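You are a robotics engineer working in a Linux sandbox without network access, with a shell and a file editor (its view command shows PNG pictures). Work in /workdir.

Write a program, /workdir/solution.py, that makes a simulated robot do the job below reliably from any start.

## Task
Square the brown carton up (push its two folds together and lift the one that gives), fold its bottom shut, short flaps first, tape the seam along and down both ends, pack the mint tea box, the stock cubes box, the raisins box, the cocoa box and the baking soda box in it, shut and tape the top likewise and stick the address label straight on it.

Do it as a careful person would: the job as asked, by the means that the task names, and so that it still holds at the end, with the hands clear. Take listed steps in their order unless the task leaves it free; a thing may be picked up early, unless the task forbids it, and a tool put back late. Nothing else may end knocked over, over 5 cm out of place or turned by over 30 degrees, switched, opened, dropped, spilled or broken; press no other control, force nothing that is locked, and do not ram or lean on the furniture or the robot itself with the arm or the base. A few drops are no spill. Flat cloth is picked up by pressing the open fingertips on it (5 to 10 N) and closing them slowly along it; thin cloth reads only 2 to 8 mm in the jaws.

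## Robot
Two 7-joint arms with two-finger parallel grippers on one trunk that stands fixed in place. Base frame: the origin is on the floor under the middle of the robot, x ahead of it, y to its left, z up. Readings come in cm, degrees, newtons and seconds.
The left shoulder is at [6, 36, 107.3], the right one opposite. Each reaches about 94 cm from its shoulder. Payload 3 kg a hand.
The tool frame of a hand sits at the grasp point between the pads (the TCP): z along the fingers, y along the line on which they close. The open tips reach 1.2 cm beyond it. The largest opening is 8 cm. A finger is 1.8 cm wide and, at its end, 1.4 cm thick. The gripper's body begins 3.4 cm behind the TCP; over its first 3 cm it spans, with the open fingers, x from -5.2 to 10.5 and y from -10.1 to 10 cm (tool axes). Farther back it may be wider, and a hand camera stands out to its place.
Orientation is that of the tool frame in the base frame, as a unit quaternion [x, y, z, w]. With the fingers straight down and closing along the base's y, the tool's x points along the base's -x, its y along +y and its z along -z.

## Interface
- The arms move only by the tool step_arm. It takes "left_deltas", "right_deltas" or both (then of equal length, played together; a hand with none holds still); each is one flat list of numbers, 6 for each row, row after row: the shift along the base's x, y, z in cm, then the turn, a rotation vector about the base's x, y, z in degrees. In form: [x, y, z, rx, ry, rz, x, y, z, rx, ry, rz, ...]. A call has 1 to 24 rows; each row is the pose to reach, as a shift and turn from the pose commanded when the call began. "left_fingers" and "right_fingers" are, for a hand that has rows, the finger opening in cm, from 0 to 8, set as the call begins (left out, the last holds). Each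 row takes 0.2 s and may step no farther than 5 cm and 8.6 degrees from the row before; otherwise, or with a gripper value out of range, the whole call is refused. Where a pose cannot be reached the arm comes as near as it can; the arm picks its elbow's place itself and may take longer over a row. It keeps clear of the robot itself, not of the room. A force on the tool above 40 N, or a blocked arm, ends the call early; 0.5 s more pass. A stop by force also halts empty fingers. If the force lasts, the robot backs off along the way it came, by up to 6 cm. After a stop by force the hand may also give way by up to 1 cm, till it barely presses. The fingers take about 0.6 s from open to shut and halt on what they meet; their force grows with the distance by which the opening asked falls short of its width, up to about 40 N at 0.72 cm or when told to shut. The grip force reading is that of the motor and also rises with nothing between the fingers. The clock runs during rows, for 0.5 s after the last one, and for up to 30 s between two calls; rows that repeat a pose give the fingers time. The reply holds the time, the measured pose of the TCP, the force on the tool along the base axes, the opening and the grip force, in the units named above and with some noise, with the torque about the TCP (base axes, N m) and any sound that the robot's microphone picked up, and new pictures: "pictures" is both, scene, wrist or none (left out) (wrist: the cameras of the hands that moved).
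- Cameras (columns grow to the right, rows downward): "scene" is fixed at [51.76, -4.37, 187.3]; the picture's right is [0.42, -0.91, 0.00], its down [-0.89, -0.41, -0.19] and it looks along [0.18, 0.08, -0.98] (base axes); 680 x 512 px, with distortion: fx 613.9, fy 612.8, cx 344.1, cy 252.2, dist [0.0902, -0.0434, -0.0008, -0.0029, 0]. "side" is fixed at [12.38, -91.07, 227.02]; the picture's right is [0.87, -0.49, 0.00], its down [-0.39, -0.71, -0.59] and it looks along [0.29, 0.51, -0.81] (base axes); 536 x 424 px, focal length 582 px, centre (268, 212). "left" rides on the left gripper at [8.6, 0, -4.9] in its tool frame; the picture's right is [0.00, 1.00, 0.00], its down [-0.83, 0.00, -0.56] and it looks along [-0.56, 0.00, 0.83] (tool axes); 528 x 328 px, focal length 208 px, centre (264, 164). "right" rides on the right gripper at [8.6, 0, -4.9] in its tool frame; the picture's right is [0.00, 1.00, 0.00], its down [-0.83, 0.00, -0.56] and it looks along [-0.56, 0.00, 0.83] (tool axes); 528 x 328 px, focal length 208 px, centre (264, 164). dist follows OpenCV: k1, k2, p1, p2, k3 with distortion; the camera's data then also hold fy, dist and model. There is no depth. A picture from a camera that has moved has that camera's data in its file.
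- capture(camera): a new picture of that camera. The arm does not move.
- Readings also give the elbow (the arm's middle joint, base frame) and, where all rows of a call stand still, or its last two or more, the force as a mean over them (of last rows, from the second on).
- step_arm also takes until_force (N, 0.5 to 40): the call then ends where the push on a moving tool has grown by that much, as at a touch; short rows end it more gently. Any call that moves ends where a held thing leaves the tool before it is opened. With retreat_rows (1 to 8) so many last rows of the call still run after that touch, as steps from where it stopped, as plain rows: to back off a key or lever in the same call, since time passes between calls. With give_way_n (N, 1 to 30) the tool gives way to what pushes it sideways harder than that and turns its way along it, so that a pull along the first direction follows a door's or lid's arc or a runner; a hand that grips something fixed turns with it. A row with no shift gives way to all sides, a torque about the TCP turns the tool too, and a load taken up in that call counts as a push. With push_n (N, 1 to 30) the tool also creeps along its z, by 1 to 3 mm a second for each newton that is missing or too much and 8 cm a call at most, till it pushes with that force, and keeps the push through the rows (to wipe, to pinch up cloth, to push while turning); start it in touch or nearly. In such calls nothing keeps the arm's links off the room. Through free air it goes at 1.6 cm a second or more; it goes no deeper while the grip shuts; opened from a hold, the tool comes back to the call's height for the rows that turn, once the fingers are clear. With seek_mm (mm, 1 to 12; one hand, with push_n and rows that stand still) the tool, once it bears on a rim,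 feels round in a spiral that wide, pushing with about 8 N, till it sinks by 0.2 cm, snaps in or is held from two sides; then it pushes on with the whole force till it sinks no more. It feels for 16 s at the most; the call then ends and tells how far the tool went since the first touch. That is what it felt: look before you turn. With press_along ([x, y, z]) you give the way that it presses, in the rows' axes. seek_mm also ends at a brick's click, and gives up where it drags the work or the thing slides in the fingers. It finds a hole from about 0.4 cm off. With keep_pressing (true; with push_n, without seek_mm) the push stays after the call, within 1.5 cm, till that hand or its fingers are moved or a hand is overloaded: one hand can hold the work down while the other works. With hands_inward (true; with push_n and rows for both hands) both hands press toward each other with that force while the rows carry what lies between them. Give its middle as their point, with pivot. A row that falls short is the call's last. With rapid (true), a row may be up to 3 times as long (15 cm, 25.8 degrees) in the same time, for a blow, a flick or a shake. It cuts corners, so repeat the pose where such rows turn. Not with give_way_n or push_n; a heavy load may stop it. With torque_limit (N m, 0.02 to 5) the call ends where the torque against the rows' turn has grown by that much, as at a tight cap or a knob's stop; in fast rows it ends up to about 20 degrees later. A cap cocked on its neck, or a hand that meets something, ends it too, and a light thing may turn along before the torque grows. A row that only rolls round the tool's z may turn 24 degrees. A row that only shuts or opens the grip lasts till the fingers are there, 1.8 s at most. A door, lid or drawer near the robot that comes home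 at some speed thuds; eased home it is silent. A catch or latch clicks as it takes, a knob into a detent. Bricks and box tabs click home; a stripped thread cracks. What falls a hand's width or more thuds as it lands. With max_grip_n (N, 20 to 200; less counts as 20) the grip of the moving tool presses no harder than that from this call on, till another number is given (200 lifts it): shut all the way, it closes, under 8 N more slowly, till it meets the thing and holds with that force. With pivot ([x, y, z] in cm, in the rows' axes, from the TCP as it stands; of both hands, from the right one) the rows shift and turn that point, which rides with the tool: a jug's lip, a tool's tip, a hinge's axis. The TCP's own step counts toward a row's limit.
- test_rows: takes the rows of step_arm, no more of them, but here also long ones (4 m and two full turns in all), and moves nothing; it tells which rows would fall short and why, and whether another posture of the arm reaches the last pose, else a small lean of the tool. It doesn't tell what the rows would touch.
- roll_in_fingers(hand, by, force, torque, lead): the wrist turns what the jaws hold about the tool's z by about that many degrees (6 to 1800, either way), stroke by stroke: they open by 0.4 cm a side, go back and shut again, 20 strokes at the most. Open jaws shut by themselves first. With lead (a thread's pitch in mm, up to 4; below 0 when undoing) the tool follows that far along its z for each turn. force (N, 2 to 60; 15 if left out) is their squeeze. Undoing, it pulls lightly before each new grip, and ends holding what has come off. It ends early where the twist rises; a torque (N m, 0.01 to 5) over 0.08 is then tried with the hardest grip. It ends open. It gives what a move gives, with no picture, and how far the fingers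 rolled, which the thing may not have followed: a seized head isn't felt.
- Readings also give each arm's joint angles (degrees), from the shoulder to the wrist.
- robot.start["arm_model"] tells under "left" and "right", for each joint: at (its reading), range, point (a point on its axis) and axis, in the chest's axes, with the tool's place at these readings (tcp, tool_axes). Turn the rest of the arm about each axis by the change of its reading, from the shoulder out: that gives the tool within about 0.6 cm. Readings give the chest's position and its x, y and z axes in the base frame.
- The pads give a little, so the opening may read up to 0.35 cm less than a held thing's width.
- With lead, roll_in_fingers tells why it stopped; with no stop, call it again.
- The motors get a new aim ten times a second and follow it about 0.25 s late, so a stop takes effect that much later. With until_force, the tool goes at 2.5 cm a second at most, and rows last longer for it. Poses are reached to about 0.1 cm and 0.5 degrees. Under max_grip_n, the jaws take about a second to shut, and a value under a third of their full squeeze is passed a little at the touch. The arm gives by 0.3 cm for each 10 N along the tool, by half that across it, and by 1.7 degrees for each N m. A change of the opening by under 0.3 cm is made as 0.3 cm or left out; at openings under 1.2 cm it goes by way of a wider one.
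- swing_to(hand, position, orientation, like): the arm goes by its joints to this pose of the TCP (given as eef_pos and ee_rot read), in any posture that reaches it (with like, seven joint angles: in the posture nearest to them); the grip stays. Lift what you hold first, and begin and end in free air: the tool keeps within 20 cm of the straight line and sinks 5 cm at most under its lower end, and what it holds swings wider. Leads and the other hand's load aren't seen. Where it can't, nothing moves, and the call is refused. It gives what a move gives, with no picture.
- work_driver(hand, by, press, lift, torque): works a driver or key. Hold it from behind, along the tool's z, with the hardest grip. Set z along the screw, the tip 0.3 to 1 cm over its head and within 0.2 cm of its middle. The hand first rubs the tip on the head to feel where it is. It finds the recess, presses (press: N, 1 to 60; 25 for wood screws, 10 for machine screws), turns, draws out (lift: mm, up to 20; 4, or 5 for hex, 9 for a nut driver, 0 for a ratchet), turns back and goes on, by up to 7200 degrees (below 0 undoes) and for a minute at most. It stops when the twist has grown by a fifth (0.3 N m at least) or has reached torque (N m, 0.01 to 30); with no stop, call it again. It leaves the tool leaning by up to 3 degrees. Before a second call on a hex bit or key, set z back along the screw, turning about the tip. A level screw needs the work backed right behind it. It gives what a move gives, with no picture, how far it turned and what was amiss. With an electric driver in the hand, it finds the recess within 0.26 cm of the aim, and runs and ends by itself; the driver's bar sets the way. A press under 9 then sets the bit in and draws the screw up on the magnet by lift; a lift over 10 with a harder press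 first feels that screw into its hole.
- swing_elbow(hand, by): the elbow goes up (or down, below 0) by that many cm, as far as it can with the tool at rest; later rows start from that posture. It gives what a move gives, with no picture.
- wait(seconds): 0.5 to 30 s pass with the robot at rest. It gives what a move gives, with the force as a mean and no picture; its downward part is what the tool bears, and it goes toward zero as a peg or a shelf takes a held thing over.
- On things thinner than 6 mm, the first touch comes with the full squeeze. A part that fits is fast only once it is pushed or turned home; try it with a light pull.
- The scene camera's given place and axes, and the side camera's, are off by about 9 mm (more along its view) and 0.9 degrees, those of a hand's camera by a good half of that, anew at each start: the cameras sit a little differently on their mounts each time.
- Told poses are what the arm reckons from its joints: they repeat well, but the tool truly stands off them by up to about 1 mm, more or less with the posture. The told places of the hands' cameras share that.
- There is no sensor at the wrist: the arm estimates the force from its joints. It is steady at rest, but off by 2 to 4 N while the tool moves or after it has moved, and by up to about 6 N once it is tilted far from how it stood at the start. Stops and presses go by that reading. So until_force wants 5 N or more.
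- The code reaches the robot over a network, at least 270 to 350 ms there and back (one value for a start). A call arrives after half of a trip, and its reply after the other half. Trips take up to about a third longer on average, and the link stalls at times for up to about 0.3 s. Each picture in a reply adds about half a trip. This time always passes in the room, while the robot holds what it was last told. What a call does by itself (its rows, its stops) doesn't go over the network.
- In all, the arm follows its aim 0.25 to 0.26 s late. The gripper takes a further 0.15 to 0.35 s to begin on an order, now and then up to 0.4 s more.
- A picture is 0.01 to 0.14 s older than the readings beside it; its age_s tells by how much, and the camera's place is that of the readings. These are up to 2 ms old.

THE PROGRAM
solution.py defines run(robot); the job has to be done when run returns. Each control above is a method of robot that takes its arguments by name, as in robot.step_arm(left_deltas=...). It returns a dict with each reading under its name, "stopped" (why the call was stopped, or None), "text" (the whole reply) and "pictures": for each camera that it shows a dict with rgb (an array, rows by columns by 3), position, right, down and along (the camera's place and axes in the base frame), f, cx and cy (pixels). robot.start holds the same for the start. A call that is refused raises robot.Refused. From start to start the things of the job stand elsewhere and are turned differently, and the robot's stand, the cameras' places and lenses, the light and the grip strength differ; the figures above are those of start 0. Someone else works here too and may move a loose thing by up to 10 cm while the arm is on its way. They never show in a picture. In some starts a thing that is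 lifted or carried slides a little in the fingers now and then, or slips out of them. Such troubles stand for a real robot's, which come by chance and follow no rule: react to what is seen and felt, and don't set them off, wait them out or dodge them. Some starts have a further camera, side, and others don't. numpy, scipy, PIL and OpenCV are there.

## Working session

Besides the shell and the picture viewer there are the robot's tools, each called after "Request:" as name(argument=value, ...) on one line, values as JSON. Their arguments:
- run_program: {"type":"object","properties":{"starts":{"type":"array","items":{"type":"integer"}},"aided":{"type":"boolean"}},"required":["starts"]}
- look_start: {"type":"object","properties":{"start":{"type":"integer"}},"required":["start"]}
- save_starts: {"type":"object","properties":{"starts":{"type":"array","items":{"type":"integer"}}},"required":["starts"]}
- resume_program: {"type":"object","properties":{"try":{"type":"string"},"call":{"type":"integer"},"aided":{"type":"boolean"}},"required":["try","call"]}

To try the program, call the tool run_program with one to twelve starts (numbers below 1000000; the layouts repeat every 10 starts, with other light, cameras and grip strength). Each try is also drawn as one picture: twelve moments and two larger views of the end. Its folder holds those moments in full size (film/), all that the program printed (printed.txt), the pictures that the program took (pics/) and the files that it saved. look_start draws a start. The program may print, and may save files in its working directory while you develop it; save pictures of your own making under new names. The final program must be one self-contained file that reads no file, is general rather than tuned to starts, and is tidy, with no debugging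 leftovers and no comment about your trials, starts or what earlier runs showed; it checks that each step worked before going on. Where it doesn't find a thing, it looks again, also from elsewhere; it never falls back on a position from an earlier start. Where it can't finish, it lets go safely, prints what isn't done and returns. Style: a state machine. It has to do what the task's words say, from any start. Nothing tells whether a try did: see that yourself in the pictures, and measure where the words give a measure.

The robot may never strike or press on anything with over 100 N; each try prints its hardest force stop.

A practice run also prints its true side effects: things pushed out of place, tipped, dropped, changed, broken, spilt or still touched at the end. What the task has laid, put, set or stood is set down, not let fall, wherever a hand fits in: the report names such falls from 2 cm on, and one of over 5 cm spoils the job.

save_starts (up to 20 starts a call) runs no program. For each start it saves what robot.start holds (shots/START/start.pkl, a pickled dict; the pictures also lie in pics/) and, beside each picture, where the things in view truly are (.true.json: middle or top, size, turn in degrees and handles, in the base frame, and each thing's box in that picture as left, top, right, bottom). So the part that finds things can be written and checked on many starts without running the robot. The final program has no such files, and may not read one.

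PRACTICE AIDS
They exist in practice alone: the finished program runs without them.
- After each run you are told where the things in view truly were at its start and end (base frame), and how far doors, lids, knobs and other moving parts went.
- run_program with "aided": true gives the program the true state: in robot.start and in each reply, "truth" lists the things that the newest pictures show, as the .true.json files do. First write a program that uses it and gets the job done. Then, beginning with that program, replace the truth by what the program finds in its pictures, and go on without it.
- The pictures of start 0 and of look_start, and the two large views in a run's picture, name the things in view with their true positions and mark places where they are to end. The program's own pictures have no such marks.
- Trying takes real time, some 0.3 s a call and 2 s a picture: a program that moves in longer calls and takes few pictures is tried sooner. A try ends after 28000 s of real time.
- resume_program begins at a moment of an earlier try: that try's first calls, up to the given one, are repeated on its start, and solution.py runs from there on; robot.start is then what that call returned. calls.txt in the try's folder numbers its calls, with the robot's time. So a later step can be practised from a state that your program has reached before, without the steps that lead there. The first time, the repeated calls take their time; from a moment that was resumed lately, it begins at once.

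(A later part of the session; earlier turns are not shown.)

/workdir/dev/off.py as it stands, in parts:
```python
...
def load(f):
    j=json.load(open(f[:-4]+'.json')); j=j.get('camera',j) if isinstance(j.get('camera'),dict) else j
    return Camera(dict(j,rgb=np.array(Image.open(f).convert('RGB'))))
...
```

```bash
cd /workdir; sed -n 1,290p src/e_job.py
```

```text
# ----------------------------------------------------------------------------------------------------------- the job

SEAM = -17
PACK_LEAN = 26
HOVER = 8
END = LONG / 2 + CARD
STACKS = {"mint tea": 1, "stock cubes": -1, "raisins": -1, "cocoa": 1, "baking soda": -1}
LABEL_PITCH = 42
SPREAD_OPEN = (-48, -22, -48, -22)
TURN_OVER_POSTURES = {"left": [10, 25, 0, 112, 77, 56, -138], "right": [17, 30, 3, 103, 77, 52, -132]}


def inward_of(flap):
    return turn(Z, 90 * flap) @ Y


def leaning(flap, lean, camera):
    """Fingers down with the camera to this side, and the wrist leant out over a flap's hinge."""
    return turn(np.cross(inward_of(flap), Z), lean) @ axes(-Z, camera)


def flap_contact(flap, angle, reach, face=1):
    """A point on a flap's outer (1) or inner (-1) face and the normal there, in the carton's frame."""
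    inward = inward_of(flap)
    hinge = -inward * (WIDE, LONG)[flap % 2] / 2 + Z * (LONG_HINGE, SHORT_HINGE)[flap % 2]
    outside = Z * sin(angle) - inward * cos(angle)
    return hinge + reach * (inward * sin(angle) + Z * cos(angle)) + outside * CARD * (face > 0), face * outside


def level_slope(corner):
    """The slope of the lower long wall at which both folds of a half-opened carton are equally high."""
    return np.degrees(np.arctan2(WIDE * sin(corner), LONG + WIDE * cos(corner)))


def on_folds(corner, slope, squeeze, slide=0.0, sink=0.0, lean=(0, 0)):
    """Both hands on the folds of a carton that is being opened, in the frame of the flat carton on the table."""
    low = np.array([0, (WIDE - LONG) / 2 + slide, CARD - sink])
    out = Y * (0.3 * sin(corner / 2) - squeeze)
    left = low + LONG * np.array([0, cos(slope), sin(slope)]) + out
    right = low + WIDE * np.array([0, -cos(corner - slope), sin(corner - slope)]) - out
    upright = {"left": axes(-Z, Y), "right": turn(Z, -70) @ DOWN}
    tilt = {"left": turn(X, -lean[0]), "right": turn(X, lean[1])}
    return {"left": pose(left + tilt["left"] @ [0, 0.9, 1.0], tilt["left"] @ upright["left"]),
            "right": pose(right + tilt["right"] @ [0, -1.32, 0.5], tilt["right"] @ upright["right"])}


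def gun_at(x, height, tilt):
    """The tape gun with its roller over the seam, this high above the top; tilt 0 points it straight down."""
    R = axes(-Y, sin(tilt) * X - cos(tilt) * Z)
    return pose(np.array([x, 0, TOP + height]) - R @ ROLLER, R)


def on_long_walls(turned, squeeze, lift):
    """Both hands on the long walls of a carton that is being turned over, in the frame of its place on the table."""
    height = np.interp(turned, [0, 180], [BOTTOM_UP - 1.6, UPRIGHT + 1.6]) - TABLE + lift
    hands = {}
    for hand, side in SIDES.items():
        R = turn(Y, turned) @ axes(-side * Y, -Z) @ turn(Y, np.interp(turned, [0, 180], [36, -30]))
        hands[hand] = tip_on(R, np.array([0, side * (WIDE / 2 + CARD - squeeze), height]), side * Y)
    return hands


def on_label(past, height):
    """The hand with its fingertips this far past the label's near end and this high above it, in the label's frame."""
    R = turn(Y, -LABEL_PITCH) @ axes(-Z, -Y)
    return pose(np.array([past - LABEL_LONG / 2, 0, height]) - TIP * R[:, 2], R)


def ways_of(frame, stances):
    return {hand: [frame @ stance[hand] for stance in stances] for hand in stances[0]}


def goals_of(frame, stance):
    return {hand: frame @ T for hand, T in stance.items()}


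class Job:
    """Each state is a method that does one step, checks it and returns the next state."""

    def __init__(self, robot):
        self.arms = Arms(robot)
        self.lenses = {camera: np.zeros(7) for camera in ("scene",) + HANDS}
        self.carton = Carton([70, 4, 0, 2, 0, 0, 0, 0])
        self.gun, self.label = Gun([66, -25, 0]), Label([66, -38, 0])
        self.boxes = [Box(name, [72, 30, 0]) for name in BOXES]
        self.packed = []
        self.edge = self.left_limit = self.spot = self.gun_grasp = None

    # Looking

    def view(self, camera):
        picture = self.arms.robot.capture(camera=camera)["pictures"][camera]
        return View(picture, self.lenses[camera], self.arms.solids(forearms=camera == "scene"))

    def things(self):
        return [self.carton, self.gun, self.label] + self.boxes

    def obstacles(self, *but):
        return [solid for thing in self.things() if thing not in but for solid in thing.solids()]

    def floor(self):
        """A height at which a hand passes over everything."""
        return np.vstack(self.obstacles())[:, 2].max() + 2.5

    def travel(self, goals, **options):
        self.arms.travel(goals, self.floor(), **options)

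    def park(self, *hands):
        self.travel({hand: pose((36, 34 * SIDES[hand], 106), DOWN) for hand in hands or HANDS})

    def views_from(self, target, stations):
        """The views of hands that look at the target from these azimuths (each to its own side), elevations and distances."""
        goals = {}
        for hand, (azimuth, elevation, away) in stations.items():
            tries = (view_pose(target, SIDES[hand] * (azimuth + by), elevation - by / 4, away + by / 5) for by in range(0, 80, 10))
            goals[hand] = next((T for T in tries if self.arms.reaches(hand, T)), None)
        goals = {hand: self.arms.raised(hand, T, self.floor()) for hand, T in goals.items() if T is not None}
        self.travel(goals)
        return [self.view(hand) for hand in goals]

    def look_for(self, thing, views, hands, radius=14):
        """Finds a thing in these views, or else from above and from other sides."""
        taken = self.carton.solids() + self.gun.solids() if thing in self.boxes else []
        if locate(thing, views, radius, taken):
            return
        self.park()
        views = [self.view("scene")]
        for station in (None, (160, 55, 34), (110, 45, 34)):
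            if station:
                views += self.views_from(thing.pose()[:3, 3], {hand: station for hand in hands})
            if locate(thing, views[::-1], 28, taken):
                return
        raise Trouble(f"the {thing.name} is not to be seen")

    def look_at_carton(self, corner=3.0, flaps=(6, 6, 6, 6)):
        """Measures the carton from both sides; corner and flaps say how far those angles may be from the expected."""
        self.carton.spread[3:] = corner, *flaps
        middle = self.carton.pose()[:3, 3]
        views = self.views_from(middle, {hand: (120 + side * self.carton.numbers[2], 42, 36) for hand, side in SIDES.items()})
        self.look_for(self.carton, [self.view("scene")] + views, HANDS)

    def approach_carton(self, stance, **options):
        """Takes the hands to a stance at the carton and makes sure from there that the carton has stayed in its place."""
        self.travel(stance(), **options)
        if fit(self.carton.shape, self.carton.numbers, self.carton.spread / 20, [self.view("scene")], reaches=(3, 3))[1] < LIKELY:
            self.look_at_carton()
            self.travel(stance(), **options)

    def flat_frame(self, numbers=None):
        return level(*(self.carton.numbers if numbers is None else numbers)[:3], TABLE)

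    # Boxes

    def grasps(self, box, packing):
        """Poses of the left hand round a box, in its frame, with their openings. For packing it is taken by its ends."""
        for lean in (PACK_LEAN,) if packing else (0, 15, 28, 40, 50, -15):
            for quarter in (1, 3) if packing else range(4):
                R = turn(Z, 90 * quarter) @ turn(Y, -lean) @ axes(-Z, X)
                tips = turn(Z, 90 * quarter) @ [-0.6 * packing, 0, box.size[2] / 2 - min(1.8, box.size[2] - 1.3)]
                yield pose(tips - TIP * R[:, 2], R), min(box.size[1 - quarter % 2] + 2, 8)

    def can_take(self, T, opening, obstacles):
        above = shifted(T, Z * HOVER)
        return (apply(T, np.vstack(hand_solids(opening)))[:, 2].min() > TABLE + 0.4 and self.arms.reaches("left", T, above)
                and clearance(hand_at(opening, T, above), obstacles) > 0.5)

    def usable_grasps(self, box, packing, obstacles, numbers=None):
        return (grasp for grasp in self.grasps(box, packing) if self.can_take(box.pose(numbers) @ grasp[0], grasp[1], obstacles))

    def pick(self, box, grasp, opening):
        """Looks at the box from just above and takes it, unless it turns out to stand elsewhere."""
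        before = box.pose()
        self.travel({"left": shifted(before @ grasp, Z * HOVER)}, opening=opening)
        self.look_for(box, [self.view("left")], ["left"])
        if np.max(np.divide(gap(before, box.pose()), (1.5, 10))) > 1 or gap(self.arms.aim["left"], before @ grasp)[0] > HOVER + 1:
            return False
        T = box.pose() @ grasp
        self.arms.move({"left": [shifted(T, Z * 5), shifted(T, Z * 3)]}, step=2)
        self.arms.move({"left": T}, step=0.6, until_force=10)
        self.arms.load["left"] = [apply(np.linalg.inv(T), solid) for solid in box.solids()]
        width = np.abs(grasp[:3, 1]) @ box.size
        expect(abs(self.arms.grip("left", 0) - width) < 0.7, f"the {box.name} box is not in the fingers")
        self.arms.shift(["left"], Z * 5, step=2)
        return True

    def set_down(self, hand, T, opening):
        """Lowers what the hand holds until it stands, lets go of it and rises."""
        self.arms.move({hand: shifted(T, Z * 1.5)}, step=2)
        self.arms.attempt({hand: shifted(T, -Z * 0.8)}, step=0.2, until_force=7)
        self.arms.grip(hand, opening)
        self.arms.load[hand] = []
        self.arms.shift([hand], Z * 5, step=2)

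    def move_aside(self, box, keep_out):
        """Sets a box down clear of the solids to keep out of, and where the hand can take it for packing."""
        others, opened = self.obstacles(box), self.opened_carton().solids()
        later = self.obstacles(box, self.carton) + opened
        places = [np.array([x, y, 0]) for x in np.arange(self.edge + 6, 86, 2.0) for y in np.arange(self.left_limit, self.spot[1] + 18, -2.0)]
        places.sort(key=lambda place: np.hypot(*(place - box.numbers)[:2]) - 2 * min(place[1] - self.spot[1], 28))
        grasps = list(self.usable_grasps(box, False, others))
        expect(grasps, f"the {box.name} box cannot be reached")
        for room, place, yaw in itertools.product((3, 1), places, (0, 180, 45, -135, -45, 135, 90, -90)):
            numbers = place + [0, 0, yaw]
            if clearance(box.solids(numbers), others + keep_out) > room and any(self.usable_grasps(box, True, later, numbers)):
                for grasp, opening in grasps:
                    if self.can_take(box.pose(numbers) @ grasp, opening, others):
                        if self.pick(box, grasp, opening):
                            self.travel({"left": shifted(box.pose(numbers) @ grasp, Z * 4)})
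                            box.numbers = numbers
                            self.set_down("left", box.pose() @ grasp, opening)
                        return
        raise Trouble(f"there is no room for the {box.name} box")

    def opened_carton(self):
        return Carton([*self.spot, 90, *SPREAD_OPEN], UPRIGHT)

    def opening_room(self, numbers):
        """The room that the flat carton takes up on its way to this place, and the hands at its folds there."""
        frame, slab = self.flat_frame(numbers), centred(HIGH + 2 * FLAP, LONG + WIDE, 1.5) + Z * 0.75
        room = [np.vstack([apply(self.flat_frame(), slab), apply(frame, slab)])]
        for stance in (on_folds(2, 0, -1.2), on_folds(98, 0.5, 0, slide=-11, lean=(38, 8))):
            room += hand_at(4, frame @ stance["left"]) + hand_at(0, frame @ stance["right"])
        return room

    def opening_place(self):
        """The place for the flat carton that needs the least moving about."""
        here = self.carton.numbers[:3]
        fixed = self.gun.solids() + self.label.solids()
        places = [here] + [np.array([x, y, 0]) for x in np.arange(self.spot[0], 72, 2.0) for y in np.arange(-6, 20, 2.0)]
        best, least = None, np.inf
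        for place in sorted(places, key=lambda place: np.hypot(*(place - here)[:2])):
            cost = np.hypot(*(place - here)[:2]) + abs(place[2]) / 2
            if cost < least and abs(place[2]) < 10 and place[1] > -7:
                room = self.opening_room(place)
                if clearance(room[1:], fixed) > 0.6 and clearance(room[:1], fixed) >= min(1, clearance(self.opening_room(here)[:1], fixed) - 0.2):
                    cost += 12 * sum(clearance(box.solids(), room) < 1 for box in self.boxes)
                    best, least = (place, cost) if cost < least else (best, least)
        expect(best is not None, "there is no room to open the carton")
        return best

    # States

    def survey(self):
        """Finds the flat carton, sets the cameras right by it, and finds everything else."""
        for lens in self.lenses.values():
            lens[:] = 0
        self.arms.travel({hand: pose((36, 34 * side, 106), DOWN) for hand, side in SIDES.items()}, 100, opening=8)
        views = [self.view("scene")]
        places = search(views[0], self.carton.shape, self.carton.numbers, 25, self.carton.turns)
        if places:
            self.carton.numbers = places[0][0]
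        middle = self.carton.pose()[:3, 3]
        near, beside, above = (165, 50, 36), (100, 36, 40), (135, 68, 30)
        for stations in ((near, beside), (beside, near), (beside, above), (above, beside)):
            views += self.views_from(middle, dict(zip(HANDS, stations)))
        if not places:
            self.look_for(self.carton, views[::-1], HANDS, radius=25)
        for reaches in ((20, 20, 14, 14, 9, 9, 6), (4, 3, 3)):
            for hand in HANDS:
                centre_on_fingers([view for view in views if view.lens is self.lenses[hand]])
            self.carton.numbers, support = fit(self.carton.shape, self.carton.numbers, self.carton.spread, views, self.lenses, reaches)
        expect(support > SURE, "the views of the flat carton do not agree")
        for thing in self.things()[1:]:
            self.look_for(thing, views[:1], ["left" if thing in self.boxes else "right"], radius=27)
        self.edge = front_edge(views[0], self.things())
        self.left_limit = max(box.numbers[1] for box in self.boxes)
        self.spot = np.array([max(min(self.edge + 13, 64), self.edge + 9), max(self.gun.numbers[1] + 22, -1), SEAM])
        return self.make_room

    def make_room(self):
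        """Moves the boxes aside that stand in the carton's way, or that the open carton would hide."""
        for _ in range(2 * len(self.boxes)):
            work = apply(level(*self.spot, TABLE), block((-16, 20), (-13, 14), (0, 20)))
            keep_out = self.opening_room(self.opening_place()) + [work]
            hidden = self.opened_carton().solids()
            in_the_way = [box for box in self.boxes if clearance(box.solids(), keep_out) < 1 or not any(self.usable_grasps(box, False, hidden))]
            if not in_the_way:
                return self.slide_flat
            self.move_aside(max(in_the_way, key=lambda box: any(self.usable_grasps(box, False, self.obstacles(box)))), keep_out)
        raise Trouble("boxes are still in the way")

    def slide_flat(self):
        """Slides the flat carton to where both hands get at its folds."""
        place = self.opening_place()
        if np.array_equal(place, self.carton.numbers[:3]):
            return self.square_up

        def stance(numbers, height):
            return goals_of(self.flat_frame(numbers), {hand: pose((-2, 11.5 * side, height + 2.2 - 0.1 * side), axes(-Z, side * Y))
```

```bash
cd /workdir; sed -n 290,560p src/e_job.py; cat dev/build.py dev/hook.py dev/lg.sh dev/vo.py dev/ed.py
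```

```text
            return goals_of(self.flat_frame(numbers), {hand: pose((-2, 11.5 * side, height + 2.2 - 0.1 * side), axes(-Z, side * Y))
                                                       for hand, side in SIDES.items()})

        self.approach_carton(lambda: stance(self.carton.numbers, 8), opening=0)
        start = self.carton.numbers[:3]
        self.arms.move(stance(start, 1.4), step=2)
        self.arms.move(stance(start, 0), step=0.5, hold=2)
        self.arms.move(ways_of(np.eye(4), [stance(start + share * (place - start), 0) for share in (0.25, 0.5, 0.75, 1)]), step=1, degrees=2)
        self.arms.shift(HANDS, Z * 6)
        self.carton.numbers[:3] = place
        self.look_at_carton(corner=0.1, flaps=(0.1,) * 4)
        return self.make_room

    def square_up(self):
        """Pushes the folds together, lifts the left one, bends the carton past square and lays it on a long wall."""
        self.approach_carton(lambda: goals_of(shifted(self.flat_frame(), Z * 8), on_folds(2, 0, -1.2)), opening={"left": 4, "right": 0})
        frame = self.flat_frame()

        def opened(corner):
            return on_folds(corner, max(13, level_slope(corner)), squeeze=np.interp(corner, [15, 40], [0.6, 0.1]),
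                            slide=np.interp(corner, [40, 125], [0, -11]), sink=np.interp(corner, [20, 50], [0, 0.8]),
                            lean=(np.interp(corner, [50, 125], [0, 38]), np.interp(corner, [50, 125], [0, 18])))

        def laid(share):
            corner = 102 - 4 * share
            hands = on_folds(corner, level_slope(corner) * (1 - share) + 0.5 * share, 0.2, -11, 0.8 * (1 - share), (38, 18 - 10 * share))
            return {"left": shifted(hands["left"], Z * max(2.3 - hands["left"][2, 3], 0)), "right": shifted(hands["right"], -Z * 0.8 * share)}

        gently = dict(step=1.2, degrees=4)
        self.arms.move(goals_of(frame, on_folds(2, 0, -1.2)), step=2.5)
        self.arms.move(goals_of(frame, on_folds(2, 0, 0.6)), hold=2, **gently)
        self.arms.move(ways_of(frame, [on_folds(2 + slope, slope, 0.6) for slope in (0.5, 1, 2, 3, 5, 7, 9, 11, 13)]), **gently)
        self.arms.move(ways_of(frame, [opened(corner) for corner in range(18, 133, 3)]), **gently)
        self.arms.wait(12)
        self.arms.move(ways_of(frame, [opened(132) | on_folds(corner, level_slope(corner), 0.2, -11, 0.8, (38, 18)) for corner in range(126, 101, -6)]
                               + [laid(share) for share in np.linspace(0, 1, 12)[1:]]), hold=2, **gently)
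        self.arms.shift(["right"], frame[:3, :3] @ [0, -4, 1], step=1.5)
        self.arms.shift(["left"], frame[:3, :3] @ [0, 2, 4], step=1.5)
        self.carton.numbers[:4] = *apply(frame, [0, -3.5, 0])[:2], self.carton.numbers[2], 90
        self.look_at_carton(corner=12)
        expect(abs(self.carton.numbers[3] - 90) < 15, "the carton is not square")
        return self.stand_up

    def stand_up(self):
        """Takes the lying carton by a flap and stands it on its place, bottom up."""
        def grasp():
            x, y, _ = WIDE / 2 * np.array([cos(self.carton.numbers[3]), sin(self.carton.numbers[3]), 0])
            return pose((x, y + CARD / 2, 10.3), axes(-Z, X))

        self.park("left")
        self.approach_carton(lambda: {"right": self.carton.pose() @ shifted(grasp(), Z * 6)}, opening=3.5)
        lying, held = self.carton.pose(), grasp()
        self.arms.move({"right": lying @ held}, step=2)
        expect(0.05 < self.arms.grip("right", 0) < 0.7, "the flap is not in the fingers")

        def at(x, y, height, pitch, yaw):
            return pose((x, y, height), turn(Z, yaw) @ turn(Y, pitch) @ LYING) @ held

        x, y, _ = self.spot
        near = min(x, 62)
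        self.arms.shift(["right"], Z * 6, step=1.5)
        self.arms.move({"right": [at(near, y, 89, 0, 0), at(near, y, 90.5, 30, 0), at(near, y, 90.5, 60, 0), at(near, y, 89, 90, 0)]}, step=2, degrees=6)
        self.arms.move({"right": [at(near + share * (x - near), y, 88.5, 90, share * (SEAM - 90)) for share in (0.25, 0.5, 0.75, 1)]}, degrees=6)
        self.arms.move({"right": at(x, y, BOTTOM_UP - 0.05, 90, SEAM - 90)}, step=0.5, hold=2)
        self.arms.grip("right", 3.5)
        self.arms.shift(["right"], Z * 6)
        self.carton = Carton([*self.spot, self.carton.numbers[3], 0, 0, 0, 0], BOTTOM_UP)
        self.look_at_carton(corner=6)
        return self.fold_short_flaps

    def fold_short_flaps(self):
        """Bends both short flaps well past level and holds them there, so that they stay about level."""
        def stance(angle, back=0.0):
            hands = {}
            for hand, flap in (("right", 1), ("left", 3)):
                point, normal = flap_contact(flap, angle, np.interp(angle, [0, 45, 90, 135], [5.5, 5.0, 3.8, 3.9]))
                for lean in range(15, -41, -5):
                    R = leaning(flap, lean, SIDES[hand] * Y)
                    hands[hand] = self.carton.pose() @ tip_on(R, point + back * normal, normal, 8, np.sign(R[:, 1] @ inward_of(flap)))
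                    if self.arms.reaches(hand, hands[hand]):
                        break
            return hands

        first = min(self.carton.numbers[5], self.carton.numbers[7], 0)
        self.approach_carton(lambda: {hand: shifted(T, Z * 5) for hand, T in stance(first, 2).items()}, opening=8)
        self.arms.move(stance(first, 2), step=2.5)
        self.arms.move(ways_of(np.eye(4), [stance(angle) for angle in [*np.arange(first, 152, 10), 156, 161]]), step=1.5, degrees=5)
        self.arms.wait(8)
        self.arms.move(ways_of(np.eye(4), [stance(angle) for angle in range(150, 79, -10)] + [stance(80, 10)]), step=2, degrees=5)
        self.carton.numbers[[5, 7]] = 95
        self.look_at_carton()
        return self.fold_long_flaps

    def fold_long_flaps(self):
        """Folds both long flaps shut and holds them there, so that they stay more than half shut."""
        def stance(angle, back=0.0):
            hands = {}
            for hand, flap in (("right", 0), ("left", 2)):
                point, normal = flap_contact(flap, angle, 4.5)
                hands[hand] = self.carton.pose() @ tip_on(leaning(flap, 35, -inward_of(flap)), point + back * normal, normal, 6)
            return hands

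        first = min(self.carton.numbers[4], self.carton.numbers[6], 0)
        self.approach_carton(lambda: {hand: shifted(T, Z * 7) for hand, T in stance(first, 3).items()}, opening=6)
        self.arms.move(stance(first, 3), step=2.5)
        self.arms.move(ways_of(np.eye(4), [stance(angle) for angle in [*np.arange(first, 91, 10), 95]]), step=1.5, hold=2)
        self.arms.wait(5)
        self.arms.move({hand: shifted(self.arms.aim[hand], self.carton.pose()[:3, :3] @ [0, 5 * side, 9]) for hand, side in SIDES.items()}, step=2)
        self.carton.numbers[[4, 6]] = 52
        self.look_at_carton(flaps=(15, 0.1, 15, 0.1))
        expect(min(self.carton.numbers[[4, 6]]) > 40, "the long flaps stand too far open")
        return self.take_gun

    def take_gun(self):
        """Takes the tape gun by the front of its handle, as deep as the label's feeder lets the hand come."""
        for _ in range(3):
            before = self.gun.pose()
            self.travel({"right": before @ pose((5.6, 0, 12), DOWN)}, opening=5)
            self.look_for(self.gun, [self.view("right")], ["right"])
            if gap(before, self.gun.pose())[0] < 1.5:
                break
        grasps = [pose((5.6, 0, height), DOWN) for height in (0.0, 0.7, 1.4)]
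        self.gun_grasp = next((grasp for grasp in grasps if clearance(hand_at(5, self.gun.pose() @ grasp), self.label.solids()) > 0.3), grasps[-1])
        T = self.gun.pose() @ self.gun_grasp
        self.arms.move({"right": [shifted(T, Z * 8), shifted(T, Z * 3.5)]}, step=2.5)
        self.arms.move({"right": T}, step=0.6, until_force=10)
        self.arms.load["right"] = [apply(np.linalg.inv(T), solid) for solid in self.gun.solids()]
        expect(1.7 < self.arms.grip("right", 0) < 2.7, "the gun's handle is not in the fingers")
        self.arms.shift(["right"], Z * 8, step=2)
        return self.tape

    def tape(self):
        """Rolls the tape up the far end, along the seam and down the near end while the left hand holds the flaps."""
        def roll(*places, **options):
            self.arms.move({"right": [self.carton.pose() @ gun_at(*place) @ self.gun_grasp for place in places]}, **options)

        def holding(place, height):
            R, x, y = place
            return self.carton.pose() @ tip_on(R, np.array([x, y, TOP + height]), Z, 4)

        near, far = (turn(Y, -25) @ DOWN, -8, 0), (turn(X, -45) @ axes(-Z, Y), 6, 5)
        self.view("right")
        self.approach_carton(lambda: {"right": self.carton.pose() @ gun_at(END + 5, 4, 0) @ self.gun_grasp}, step=3, degrees=6)
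        self.view("right"), self.view("left")
        self.travel({"left": holding(near, 7)}, opening=4)
        self.arms.move({"left": holding(near, -0.5)}, step=1, hold=2)
        roll((END + 4, -5.5, 0), step=2)
        roll((END + 1.75, -5.5, 0), step=1, hold=2)
        roll((END + 0.2, -5.5, 0), step=0.3, hold=2)
        roll((END + 0.2, 0, 0), step=0.6, hold=2)
        roll(*[(END - 0.1 + 0.3 * cos(by), 0.9 * sin(by), by / 9) for by in (22, 45, 67, 90)], (END - 8, 0.9, 10), step=0.6, degrees=3, hold=2)
        self.arms.move({"left": [holding(near, 4), shifted(holding(near, 4), self.carton.pose()[:3, 1] * 18),
                                 shifted(holding(far, 5), self.carton.pose()[:3, 1] * 12), holding(far, 2)]})
        self.arms.move({"left": holding(far, -0.8)}, step=0.7, hold=2)
        roll((END - 12, 1.0, 0), (0.3 - END, 1.05, 0), step=0.8, degrees=2, hold=2)
        roll((-END - 0.8, 1.6, 15), (-END - 2, 0.9, 40), (-END - 2.1, -0.9, 80), step=3, degrees=6)
        roll((-END - 0.75, -0.9, 80), step=0.5, hold=2)
        roll((-END - 0.75, -5.9, 80), step=0.6, hold=2)
        roll((-END - 0.85, -5.9, 58), (-END - 0.85, -5.9, 35), step=3, degrees=6)
        roll((-END - 11, -5.9, 35), step=2)
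        self.arms.move({"left": shifted(holding(far, 6), self.carton.pose()[:3, 1] * 4)}, step=2)
        self.carton.numbers[4:] = 90
        return self.return_gun

    def return_gun(self):
        T = self.gun.pose() @ self.gun_grasp
        self.travel({"right": shifted(T, Z * 6)}, step=3.5, degrees=7)
        self.set_down("right", T, 5)
        self.look_at_carton(flaps=(3, 0.1, 3, 0.1))
        return self.turn_over if self.carton.height == BOTTOM_UP else self.take_label

    def turn_over(self):
        """Holds the carton between both hands, lifts it and rolls it over its ends."""
        self.approach_carton(lambda: goals_of(self.flat_frame(), on_long_walls(0, -3, 0)), opening=8, like=TURN_OVER_POSTURES)
        frame = self.flat_frame()
        self.arms.move(goals_of(frame, on_long_walls(0, -0.3, 0)), step=1, hold=2)
        self.arms.move(goals_of(frame, on_long_walls(0, 0.4, 0)), step=0.4, hold=3)
        lifts = [(0, 2), (20, 5), *[(turned, 7.5) for turned in range(45, 136, 15)], (150, 7), (165, 5), (180, 2)]
        self.arms.move(ways_of(frame, [on_long_walls(turned, 0.4, lift) for turned, lift in lifts]), step=2, degrees=5, hold=2)
        self.arms.move(goals_of(frame, on_long_walls(180, 0.4, 0)), step=0.5, hold=2)
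        self.arms.move(goals_of(frame, on_long_walls(180, -4, 0.1)), step=1.5)
        self.carton = Carton([*self.carton.numbers[:3], 180 - self.carton.numbers[3], 0, 0, 0, 0], UPRIGHT)
        self.look_at_carton()
        return self.spread_flaps

    def spread_flaps(self):
        """Bends the top flaps outward, so that the hand fits in with a box."""
        def stance(flaps, angle, back=0.0):
            hands = {}
            for hand, flap in zip(("right", "left"), flaps):
                point, normal = flap_contact(flap, angle, 5.3, face=-1)
                for lean in range(20, -41, -5):
                    hands[hand] = self.carton.pose() @ tip_on(leaning(flap, lean, -inward_of(flap)), point + back * normal, normal)
                    if self.arms.reaches(hand, hands[hand]):
                        break
            return hands

        for flaps, last in (((0, 2), -80), ((1, 3), -42)):
            first = max(*self.carton.numbers[4:][list(flaps)], 0)
            self.approach_carton(lambda: {hand: shifted(T, Z * 6) for hand, T in stance(flaps, first, 2).items()}, opening=0)
            self.arms.move(stance(flaps, first, 2), step=2)
            self.arms.move(ways_of(np.eye(4), [stance(flaps, angle) for angle in np.linspace(first, last, 8)]), step=1.5, degrees=5)
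            self.arms.wait(4)
            self.arms.move(ways_of(np.eye(4), [stance(flaps, 0.7 * last), stance(flaps, 0.45 * last, 1)]), step=1.5, degrees=5)
            self.carton.numbers[4:][list(flaps)] = 0.58 * last
        self.look_at_carton(flaps=(12,) * 4)
        expect(np.all(self.carton.numbers[4:] < (-30, -6, -30, -6)), "the flaps do not stay open")
        self.park("right")
        return self.pack

    def pack(self):
        """Puts the next box on one of two stacks in the carton's middle, where the short flaps pass them."""
        box = self.boxes[0]
        grasp, opening = next(self.usable_grasps(box, True, self.obstacles(box)), (None, None))
        if grasp is None:
            self.move_aside(box, [])
            return self.pack
        if not self.pick(box, grasp, opening):
            return self.pack
        side = STACKS[box.name]
        below = sum(other.size[2] for other in self.packed if STACKS[other.name] == side)
        place = self.carton.pose() @ level(0, 3.1 * side, 0 if grasp[1, 0] * side > 0 else 180, CARD - TOP + below + box.size[2] / 2)
        self.travel({"left": shifted(place @ grasp, Z * (14 - below))})
        self.view("left")
        self.set_down("left", place @ grasp, opening)
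        self.arms.move({"left": shifted(place @ grasp, Z * (14 - below))})
        self.view("left")
        self.packed.append(self.boxes.pop(0))
        if self.boxes:
            return self.pack
        self.look_at_carton()
        return self.fold_short_flaps

    def take_label(self):
        """Pinches the end of the label that stands out from its feeder and peels it off."""
        for _ in range(3):
            before = self.label.pose()
            self.travel({"right": before @ on_label(-2, 6)}, opening=3)
            self.look_for(self.label, [self.view("right")], ["right"])
            if gap(before, self.label.pose())[0] < 1.5:
                break
        T = self.label.pose()
        self.arms.move({"right": [T @ on_label(-2, 3), T @ on_label(-1.5, 1.2), T @ on_label(1.6, 0.1)]}, step=1)
        self.arms.grip("right", 0)
        self.arms.move({"right": [T @ on_label(1.6, 1.5), T @ on_label(1.6, 5)]}, step=0.5)
        self.arms.move({"right": T @ on_label(-2, 14)}, step=1)
        self.view("right")
        return self.lay_label

    def lay_label(self):
        def place():
            return self.carton.pose() @ pose((0, 3.4, TOP))

        self.approach_carton(lambda: {"right": place() @ on_label(1.8, 12)})
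        self.view("left"), self.view("right")
        self.arms.move({"right": [place() @ on_label(*at) for at in ((4.5, 8), (4.3, 6.5), (3.2, 5), (2.6, 3.5), (2.2, 2.2))]}, step=0.5, hold=2)
        self.view("left")
        self.arms.grip("right", 2)
        self.arms.move({"right": place() @ on_label(-3, 2.8)}, step=0.5)
        self.arms.move({"right": place() @ on_label(-8, 8)}, step=2)
        self.look_at_carton(flaps=(0.1,) * 4)
        return None

    def run(self, state=None):
        state = state or self.survey
        while state:
            state = state()


def run(robot):
    Job(robot).run()
#!/usr/bin/env python3
"""build.py [final] | [resume=run:call] [stop=a,b] [start=name] [patch=code] [quiet]"""
import sys,glob,re,base64,zlib,py_compile
src=''.join(open(f).read() for f in sorted(glob.glob('/workdir/src/[a-z]_*.py')))
o=dict(a.split('=',1) if '=' in a else (a,1) for a in sys.argv[1:])
if 'final' not in o:
    states=re.findall(r'    def (\w+)\(self\):',src[src.index('    # States'):])
    res=''
    if 'resume' in o:
        run,call=o['resume'].split(':')
        f=sorted(glob.glob(f'/workdir/runs/{run}*/state_{int(call):03d}_*.pkl') if call.isdigit() else glob.glob(f'/workdir/runs/{run}*/state_*_{call}.pkl'))[-1]
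        print(f); res=base64.b64encode(zlib.compress(open(f,'rb').read())).decode()
    src+=f"\nSTATES_={states!r}\nRESUME={res!r}\nSTOP={o.get('stop','').split(',')!r}\nSTART={o.get('start')!r}\nPATCH={o.get('patch','')!r}\nVERBOSE={'quiet' not in o}\n"+open('/workdir/dev/hook.py').read()
open('/workdir/solution.py','w').write(src); py_compile.compile('/workdir/solution.py',doraise=True)

# ---- development only
import pickle, base64, time, traceback, zlib
np.set_printoptions(precision=1, suppress=True, linewidth=200)
class Proxy:
    def __init__(self, robot, calls=0):
        self.r, self.calls, self.start, self.Refused, self.truth = robot, calls, robot.start, robot.Refused, {}
        self.log = open("log.txt", "w")
    def __getattr__(self, name):
        f = getattr(self.r, name)
        def g(**kw):
            try: out = f(**kw)
            except self.Refused as e:
                self.calls += 1; self.log.write(f"#{self.calls} {name} REFUSED {e}\n"); raise
            self.calls += 1
            for t in out.get("truth", []) or []: self.truth[t["name"]] = t
            s = f"#{self.calls} {name} " + " ".join(f"{k}={v}" for k, v in kw.items() if "deltas" not in k and k not in ("position", "orientation", "like"))
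            if name != "capture":
                s += f" t={out['clock']}"
                for h in HANDS:
                    if h + "_deltas" in kw or kw.get("hand") == h or name == "wait":
                        s += f" |{h[0]} n={len(kw.get(h + '_deltas', [])) // 6} p={np.array(out[h+'_eef_pos'])} F={np.array(out[h+'_wrist_force'])} M={np.round(out[h+'_moment'],2).tolist()} o={out[h+'_opening']} q={np.round(out[h+'_joint angles']).astype(int).tolist()}"
                s += " " + " ; ".join(l[:200] for l in out["text"].split("\n") if l and not l.startswith(("clock", "left_", "right_", "chest", "left joints", "right joints")))
            self.log.write(s + "\n"); self.log.flush()
            return out
        return g
_view = Job.view
def view(self, camera):
    P = self.arms.robot
    picture = P.capture(camera=camera)["pictures"][camera]
    solids = self.arms.solids(forearms=camera == "scene")
    pickle.dump(dict(picture=picture, camera=camera, solids=solids, lens=self.lenses[camera].copy(), truth=dict(P.truth), job=frozen(self)), open(f"view_{P.calls:03d}.pkl", "wb"))
    return View(picture, self.lenses[camera], solids)
Job.view = view
_fit = fit
def fit(shape, guess, spread, views, *a, **k):
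    out = _fit(shape, guess, spread, views, *a, **k)
    if PROXY: PROXY.log.write(f"    fit {getattr(getattr(shape, '__self__', None), 'name', '?')} {len(views)} views {np.array(guess)} -> {out[0]} {out[1]:.2f}\n")
    return out
def frozen(o):
    if isinstance(o, (Job, Thing, Arms, Kinematics)):
        return ("obj", type(o).__name__, {k: frozen(v) for k, v in o.__dict__.items() if k not in ("robot", "reply")})
    if isinstance(o, list): return [frozen(v) for v in o]
    if isinstance(o, dict): return {k: frozen(v) for k, v in o.items()}
    return o
def thawed(o):
    if isinstance(o, tuple) and len(o) == 3 and isinstance(o[0], str) and o[0] == "obj":
        t = object.__new__(globals()[o[1]]); t.__dict__.update({k: thawed(v) for k, v in o[2].items()}); return t
    if isinstance(o, list): return [thawed(v) for v in o]
    if isinstance(o, dict): return {k: thawed(v) for k, v in o.items()}
    return o
PROXY = None
class Halt(BaseException): pass
def watch(name):
    method = getattr(Job, name)
    def state(self):
        P = self.arms.robot
        pickle.dump((name, P.calls, frozen(self)), open(f"state_{P.calls:03d}_{name}.pkl", "wb"))
        if name in STOP and P.calls > FIRST: raise Halt
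        P.log.write(f"== {name}\n"); t0 = time.process_time()
        try:
            return method(self)
        except Trouble as e:
            P.log.write(f"!! {e}\n"); raise
        finally:
            flaps = {"".join(w[0] for w in n.split()[2:]): round(t["now"]) for n, t in P.truth.items() if "now" in t and "carton" in n}
            P.log.write(f"   carton {self.carton.numbers} {flaps} cpu {time.process_time() - t0:.1f}\n")
            if VERBOSE: print(name, f"#{P.calls} t={self.arms.reply['clock']:.0f}", self.carton.numbers)
    state.__name__, state.__doc__ = name, method.__doc__
    setattr(Job, name, state)
for _name in STATES_: watch(_name)
def run(robot):
    global PROXY, FIRST
    if RESUME:
        name, FIRST, job = pickle.loads(zlib.decompress(base64.b64decode(RESUME)))
        PROXY = Proxy(robot, FIRST); job = thawed(job)
        job.arms.robot, job.arms.reply = PROXY, robot.start
        if "clock" not in robot.start: job.arms.reply = robot.wait(seconds=0.5); PROXY.calls += 1
        name = START or name
        for k, v in Job(PROXY).__dict__.items() if "arm_model" in robot.start else (): job.__dict__.setdefault(k, v)
    else:
        PROXY = Proxy(robot); job, name, FIRST = Job(PROXY), "survey", 0
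    exec(PATCH)
    try: job.run(getattr(job, name))
    except Halt: print("halted")
    except Exception: print(traceback.format_exc()[-900:])
#!/bin/bash
# lg.sh run [from-state] : compact log
sed -n "/== ${2:-}/,\$p" /workdir/runs/$1*/log.txt | grep -v " capture " | sed -E 's/ M=\[[^]]*\]//g; s/step_arm //; s/ +/ /g; s/\[ /[/g; s/left_fingers/lf/; s/right_fingers/rf/; s/stops so far: [0-9]+ ;//' | cut -c1-${3:-260}
import pickle,glob,json,sys,time
from PIL import Image
for f in sorted(glob.glob('/workdir/src/[a-e]_*.py')): exec(compile(open(f).read(),f,'exec'))
np.set_printoptions(precision=2, suppress=True, linewidth=200)
def save(im,f='/workdir/v/a.png'): Image.fromarray(np.clip(np.asarray(im),0,255).astype(np.uint8)).save(f)
def tool(r,h): return pose(r[h+'_eef_pos'],Rotation.from_quat(r[h+'_ee_rot']).as_matrix())
def solids(r): return [apply(tool(r,h),s) for h in ('left','right') for s in hand_solids(r[h+'_opening'])]
def views_of(run,lens,pat='*'):
    out=[]
    for f in sorted(glob.glob(f'/workdir/runs/{run}/snap_{pat}.pkl')):
        s=pickle.load(open(f,'rb')); cam=list(s['pictures'])[0]
        if cam=='side': continue
        v=View(s['pictures'][cam],lens[cam],solids(s['reading'])); v.cam=cam; v.truth={t['name']:t for t in s.get('truth',[])}; out.append(v)
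    return out
def draw(v,shape,k=1.5,reach=4,crop=False):
    im=cv2.resize(np.clip(v.rgb*(0.6+0.4*v.open_pixels()[...,None]),0,255).astype(np.uint8),None,fx=k,fy=k,interpolation=cv2.INTER_CUBIC)
    pts,edge,clear=v.edges(shape,reach)
    at=v.project(along_edges(np.vstack([c for c,_ in shape]),pts))
    for a,e,c in zip(at,edge,clear):
        d=np.linalg.norm(a-e)
        cv2.circle(im,tuple(int(x*16) for x in a*k-0.5),20,(0,255,0) if c and d<1.5 else (255,0,0),-1,cv2.LINE_AA,4)
        if c and d>0.7: cv2.line(im,tuple(int(x*16) for x in a*k-0.5),tuple(int(x*16) for x in (a+(e-a)*4)*k-0.5),(0,255,255),1,cv2.LINE_AA,4)
    if crop and len(at):
        lo=np.maximum(at.min(0)*k-25,0).astype(int); hi=(at.max(0)*k+25).astype(int); im=im[lo[1]:hi[1],lo[0]:hi[0]]
    return im
def sheet(ims,cols=3,f='/workdir/v/a.png'):
    h=max(i.shape[0] for i in ims); w=max(i.shape[1] for i in ims)
    M=np.zeros((-(-len(ims)//cols)*h,cols*w,3),np.uint8)
    for k,i in enumerate(ims): M[k//cols*h:k//cols*h+i.shape[0],k%cols*w:k%cols*w+i.shape[1]]=i
    save(M,f)
def newlens(): return {c:np.zeros(7) for c in ('scene','left','right')}
def thawed(o):
    if isinstance(o, tuple) and len(o) == 3 and isinstance(o[0], str) and o[0] == "obj":
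        t = object.__new__(globals()[o[1]]); t.__dict__.update({k: thawed(v) for k, v in o[2].items()}); return t
    if isinstance(o, list): return [thawed(v) for v in o]
    if isinstance(o, dict): return {k: thawed(v) for k, v in o.items()}
    return o
def getview(run,n):
    d=pickle.load(open(glob.glob(f'/workdir/runs/{run}*/view_{n:03d}.pkl')[0],'rb'))
    v=View(d['picture'],d['lens'],d['solids']); v.truth=d['truth']; v.job=thawed(d['job']); v.cam=d['camera']; return v
def getstate(run,name,k=-1): return thawed(pickle.load(open(sorted(glob.glob(f'/workdir/runs/{run}*/state_*_{name}.pkl'))[k],'rb'))[2])
import glob
def ed(old,new,count=1):
    hits=[f for f in glob.glob('/workdir/src/*.py') if old in open(f).read()]
    assert len(hits)==1,(hits,old[:60])
    s=open(hits[0]).read(); assert count==0 or s.count(old)==count,(s.count(old),old[:60])
    open(hits[0],'w').write(s.replace(old,new))
def between(a,b,new):
    hits=[f for f in glob.glob('/workdir/src/*.py') if a in open(f).read()]
    assert len(hits)==1,(hits,a)
    s=open(hits[0]).read(); i=s.index(a); j=s.index(b,i+1) if b else len(s)
    open(hits[0],'w').write(s[:i]+new+s[j:])
```

```bash
cd /workdir; dev/lg.sh 040 tape 330 | head -50; ls runs/040*/ runs/040*/film | head -60; python3 -c "
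import pickle; s=pickle.load(open('shots/1/start.pkl','rb')); import json; print(json.dumps(s['arm_model']['left']))"
```

```text
== tape
#113 t=256.4 |r n=24 p=[79.2 -6. 117.7] F=[-0.9 1.3 -0.6] o=2.18 q=[6, 29, 11, 81, 71, 52, 58] 
#114 t=258.9 |r n=8 p=[83.3 -1.8 113.8] F=[-2.1 2.9 0. ] o=2.18 q=[2, 44, 20, 70, 93, 54, 62] 
 fit carton 1 views [64.6 3.9 -17. 89.2 52.2 96.1 53.1 93. ] -> [64.7 3.9 -17. 89.2 52.2 96.1 53. 93. ] 0.98
#118 lf=4.0 t=263.4 |l n=10 p=[57.2 6.1 100.3] F=[1.4 -0.4 0.6] o=3.99 q=[-78, -14, 109, 132, 17, 20, 3] 
#119 t=266.3 |l n=10 p=[57.2 6.2 93.3] F=[0.3 -1.4 11.8] o=3.89 q=[-97, -21, 131, 132, 34, 12, -9] 
#120 t=268.2 |r n=5 p=[82.4 -1.6 104.3] F=[-1.3 2.5 -0.8] o=2.18 q=[3, 49, 19, 74, 97, 56, 52] 
#121 t=270.0 |r n=5 p=[80.2 -0.9 104.3] F=[-2. 2. 0.2] o=2.18 q=[2, 45, 20, 80, 100, 55, 49] 
#122 t=272.5 |r n=8 p=[79. -0.6 104.3] F=[2.8 0.1 -1.7] o=2.23 q=[1, 43, 21, 84, 101, 55, 46] 
#123 t=275.7 |r n=12 p=[78.9 -0.4 110. ] F=[-1.8 1.2 2.1] o=2.23 q=[1, 38, 21, 84, 100, 54, 51] heard: rip, rip
#124 t=281.4 |r n=24 p=[67.9 2.9 111.1] F=[0. 0.1 6.7] o=2.21 q=[0, 22, 26, 106, 112, 53, 32] heard: rip, rip, rip
#125 t=286.2 |l n=20 p=[71.8 7.2 95.4] F=[1.4 3.1 0.8] o=3.99 q=[-135, -50, 134, 80, 78, 88, -123] 
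#126 t=288.2 |l n=6 p=[71.7 7.1 93.3] F=[-2.2 0.8 15.4] o=3.99 q=[-136, -52, 134, 80, 79, 87, -125] 
#127 t=293.1 |r n=20 p=[57.2 6.2 110.8] F=[-3.4 2.3 -0.3] o=2.18 q=[1, 10, 31, 123, 125, 53, 34] heard: rip, rip, rip
#128 t=296.9 |r n=15 p=[35.4 12.9 97.4] F=[-2. 2.3 0.2] o=2.23 q=[14, 12, 38, 145, 156, 64, -76] the left forearm leant on something, up to 4 N
#129 t=298.7 |r n=5 p=[36.6 12.5 97.3] F=[-4.8 3. 0. ] o=2.23 q=[13, 12, 38, 145, 154, 64, -76] 
#130 t=301.8 |r n=11 p=[36.7 12.4 92.3] F=[-4.3 3.8 0.3] o=2.23 q=[14, 22, 35, 143, 152, 68, -82] heard: rip
#131 t=304.2 |r n=8 p=[45.5 9.8 102.7] F=[-8.5 3.2 1.3] o=2.23 q=[4, 9, 38, 138, 142, 58, -18] heard: snap
#132 t=306.2 |r n=6 p=[36. 12.7 102.6] F=[0.1 2.9 -0.4] o=2.23 q=[10, 2, 44, 146, 156, 58, -23] 
#133 t=307.9 |l n=4 p=[73. 11. 99.4] F=[1.5 -0.3 0.2] o=3.99 q=[-139, -48, 132, 78, 75, 93, -122] 
 carton [64.6 3.9 -17. 89.2 90. 90. 90. 90. ] {'fbf': 90, 'bbf': 90, 'bw': 91, 'rbf': 92, 'lbf': 94, 'rw': 89, 'lw': 89, 'ftf': 2, 'btf': 2, 'ltf': 0, 'rtf': 0} cpu 0.2
== return_gun
#134 t=309.4 |r n=24 p=[36.3 12. 106.6] F=[-2.3 3.2 -1.2] o=2.21 q=[10, -8, 43, 145, 155, 52, -15] the left upper arm leant on something, up to 33 N ; stops so far: 1, the hardest at 40 N ; stopped in row 3 (right hand): the force on the tool passed its limit at 40 N (the readings are from after the stop); the commanded pose is 
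!! a move ended early: stopped in row 3 (right hand): the force on the tool passed its limit at 40 N (the readings are from after the stop); the commanded pose is now the measured one
 carton [64.6 3.9 -17. 89.2 90. 90. 90. 90. ] {'fbf': 90, 'bbf': 90, 'bw': 91, 'rbf': 92, 'lbf': 94, 'rw': 89, 'lw': 89, 'ftf': 2, 'btf': 2, 'ltf': 0, 'rtf': 0} cpu 0.0
runs/040_start1/:
calls.txt
film
film.png
log.txt
pics
printed.txt
solution.py
state_095_fold_long_flaps.pkl
state_105_take_gun.pkl
state_111_tape.pkl
state_133_return_gun.pkl
view_097.pkl
view_103.pkl
view_104.pkl
view_105.pkl
view_107.pkl
view_112.pkl
view_115.pkl
view_116.pkl
view_117.pkl

runs/040_start1/film:
00_0s.png
01_27s.png
02_47s.png
03_78s.png
04_95s.png
05_113s.png
06_146s.png
07_177s.png
08_216s.png
09_238s.png
10_276s.png
11_310s.png
{"at": [-8.18, -10.03, 0.43, 136.43, 0.07, 53.6, -7.75], "range": [[-164.0, 164.0], [-99.0, 99.0], [-164.0, 164.0], [6.0, 174.0], [-164.0, 164.0], [-33.0, 179.0], [-209.0, 119.0]], "point": [[6.0, 36.0, 0.0], [6.0, 36.0, 0.0], [0.55, 35.22, 31.12], [8.6, 36.31, 32.55], [44.07, 41.17, 16.41], [44.07, 41.17, 16.41], [52.79, 42.37, 5.71]], "axis": [[0.0, 0.0, -1.0], [-0.1423, 0.9898, 0.0], [0.1725, 0.0248, -0.9847], [-0.1351, 0.9908, 0.0013], [-0.7974, -0.1095, 0.5934], [-0.1358, 0.9907, 0.0004], [0.0001, -0.0004, 1.0]], "slides": [false, false, false, false, false, false, false], "tcp": [52.79, 42.37, -4.29], "tool_axes": [[-1.0, -0.0009, 0.0001], [-0.0009, 1.0, 0.0003], [-0.0001, 0.0004, -1.0]]}
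```

```bash
cd /workdir; ls dev; for r in runs/*; do n=$(cat $r/printed.txt $r/log.txt 2>/dev/null | grep -o "rip" | wc -l); [ $n -gt 0 ] && echo -n "$r:$n "; done; echo; sed -n 1,14p runs/040*/calls.txt | cut -c1-200 | tail -3
```

```text
base.py
build.py
cam.py
devlib.py
e1.py
e10.py
e11.py
e12.py
e13.py
e14.py
e15.py
e16.py
e17.py
e18.py
e19.py
e2.py
e20.py
e21.py
e22.py
e23.py
e3.py
e4.py
e5.py
e6.py
e7.py
e8.py
e9.py
ed.py
fitcam.py
g1.py
g2.py
hook.py
kin.py
lay.py
lens.pkl
lg.sh
mk.sh
mont.py
off.py
t.py
t2.py
t3.py
t4.py
t5.py
t6.py
t7.py
t8.py
vo.py
runs/003_start0:1 runs/012_start1:1 runs/013_start1:1 runs/018_start1:1 runs/024_start1:1 runs/025_start1:4 runs/026_start1:11 runs/028_start1:1 runs/029_start1:3 runs/032_start1:1 runs/036_start1:1 runs/037_start0:1 runs/037_start2:1 runs/037_start8:1 runs/040_start1:9 
12 17.6 s step_arm
13 17.9 s capture
14 18.4 s capture
```

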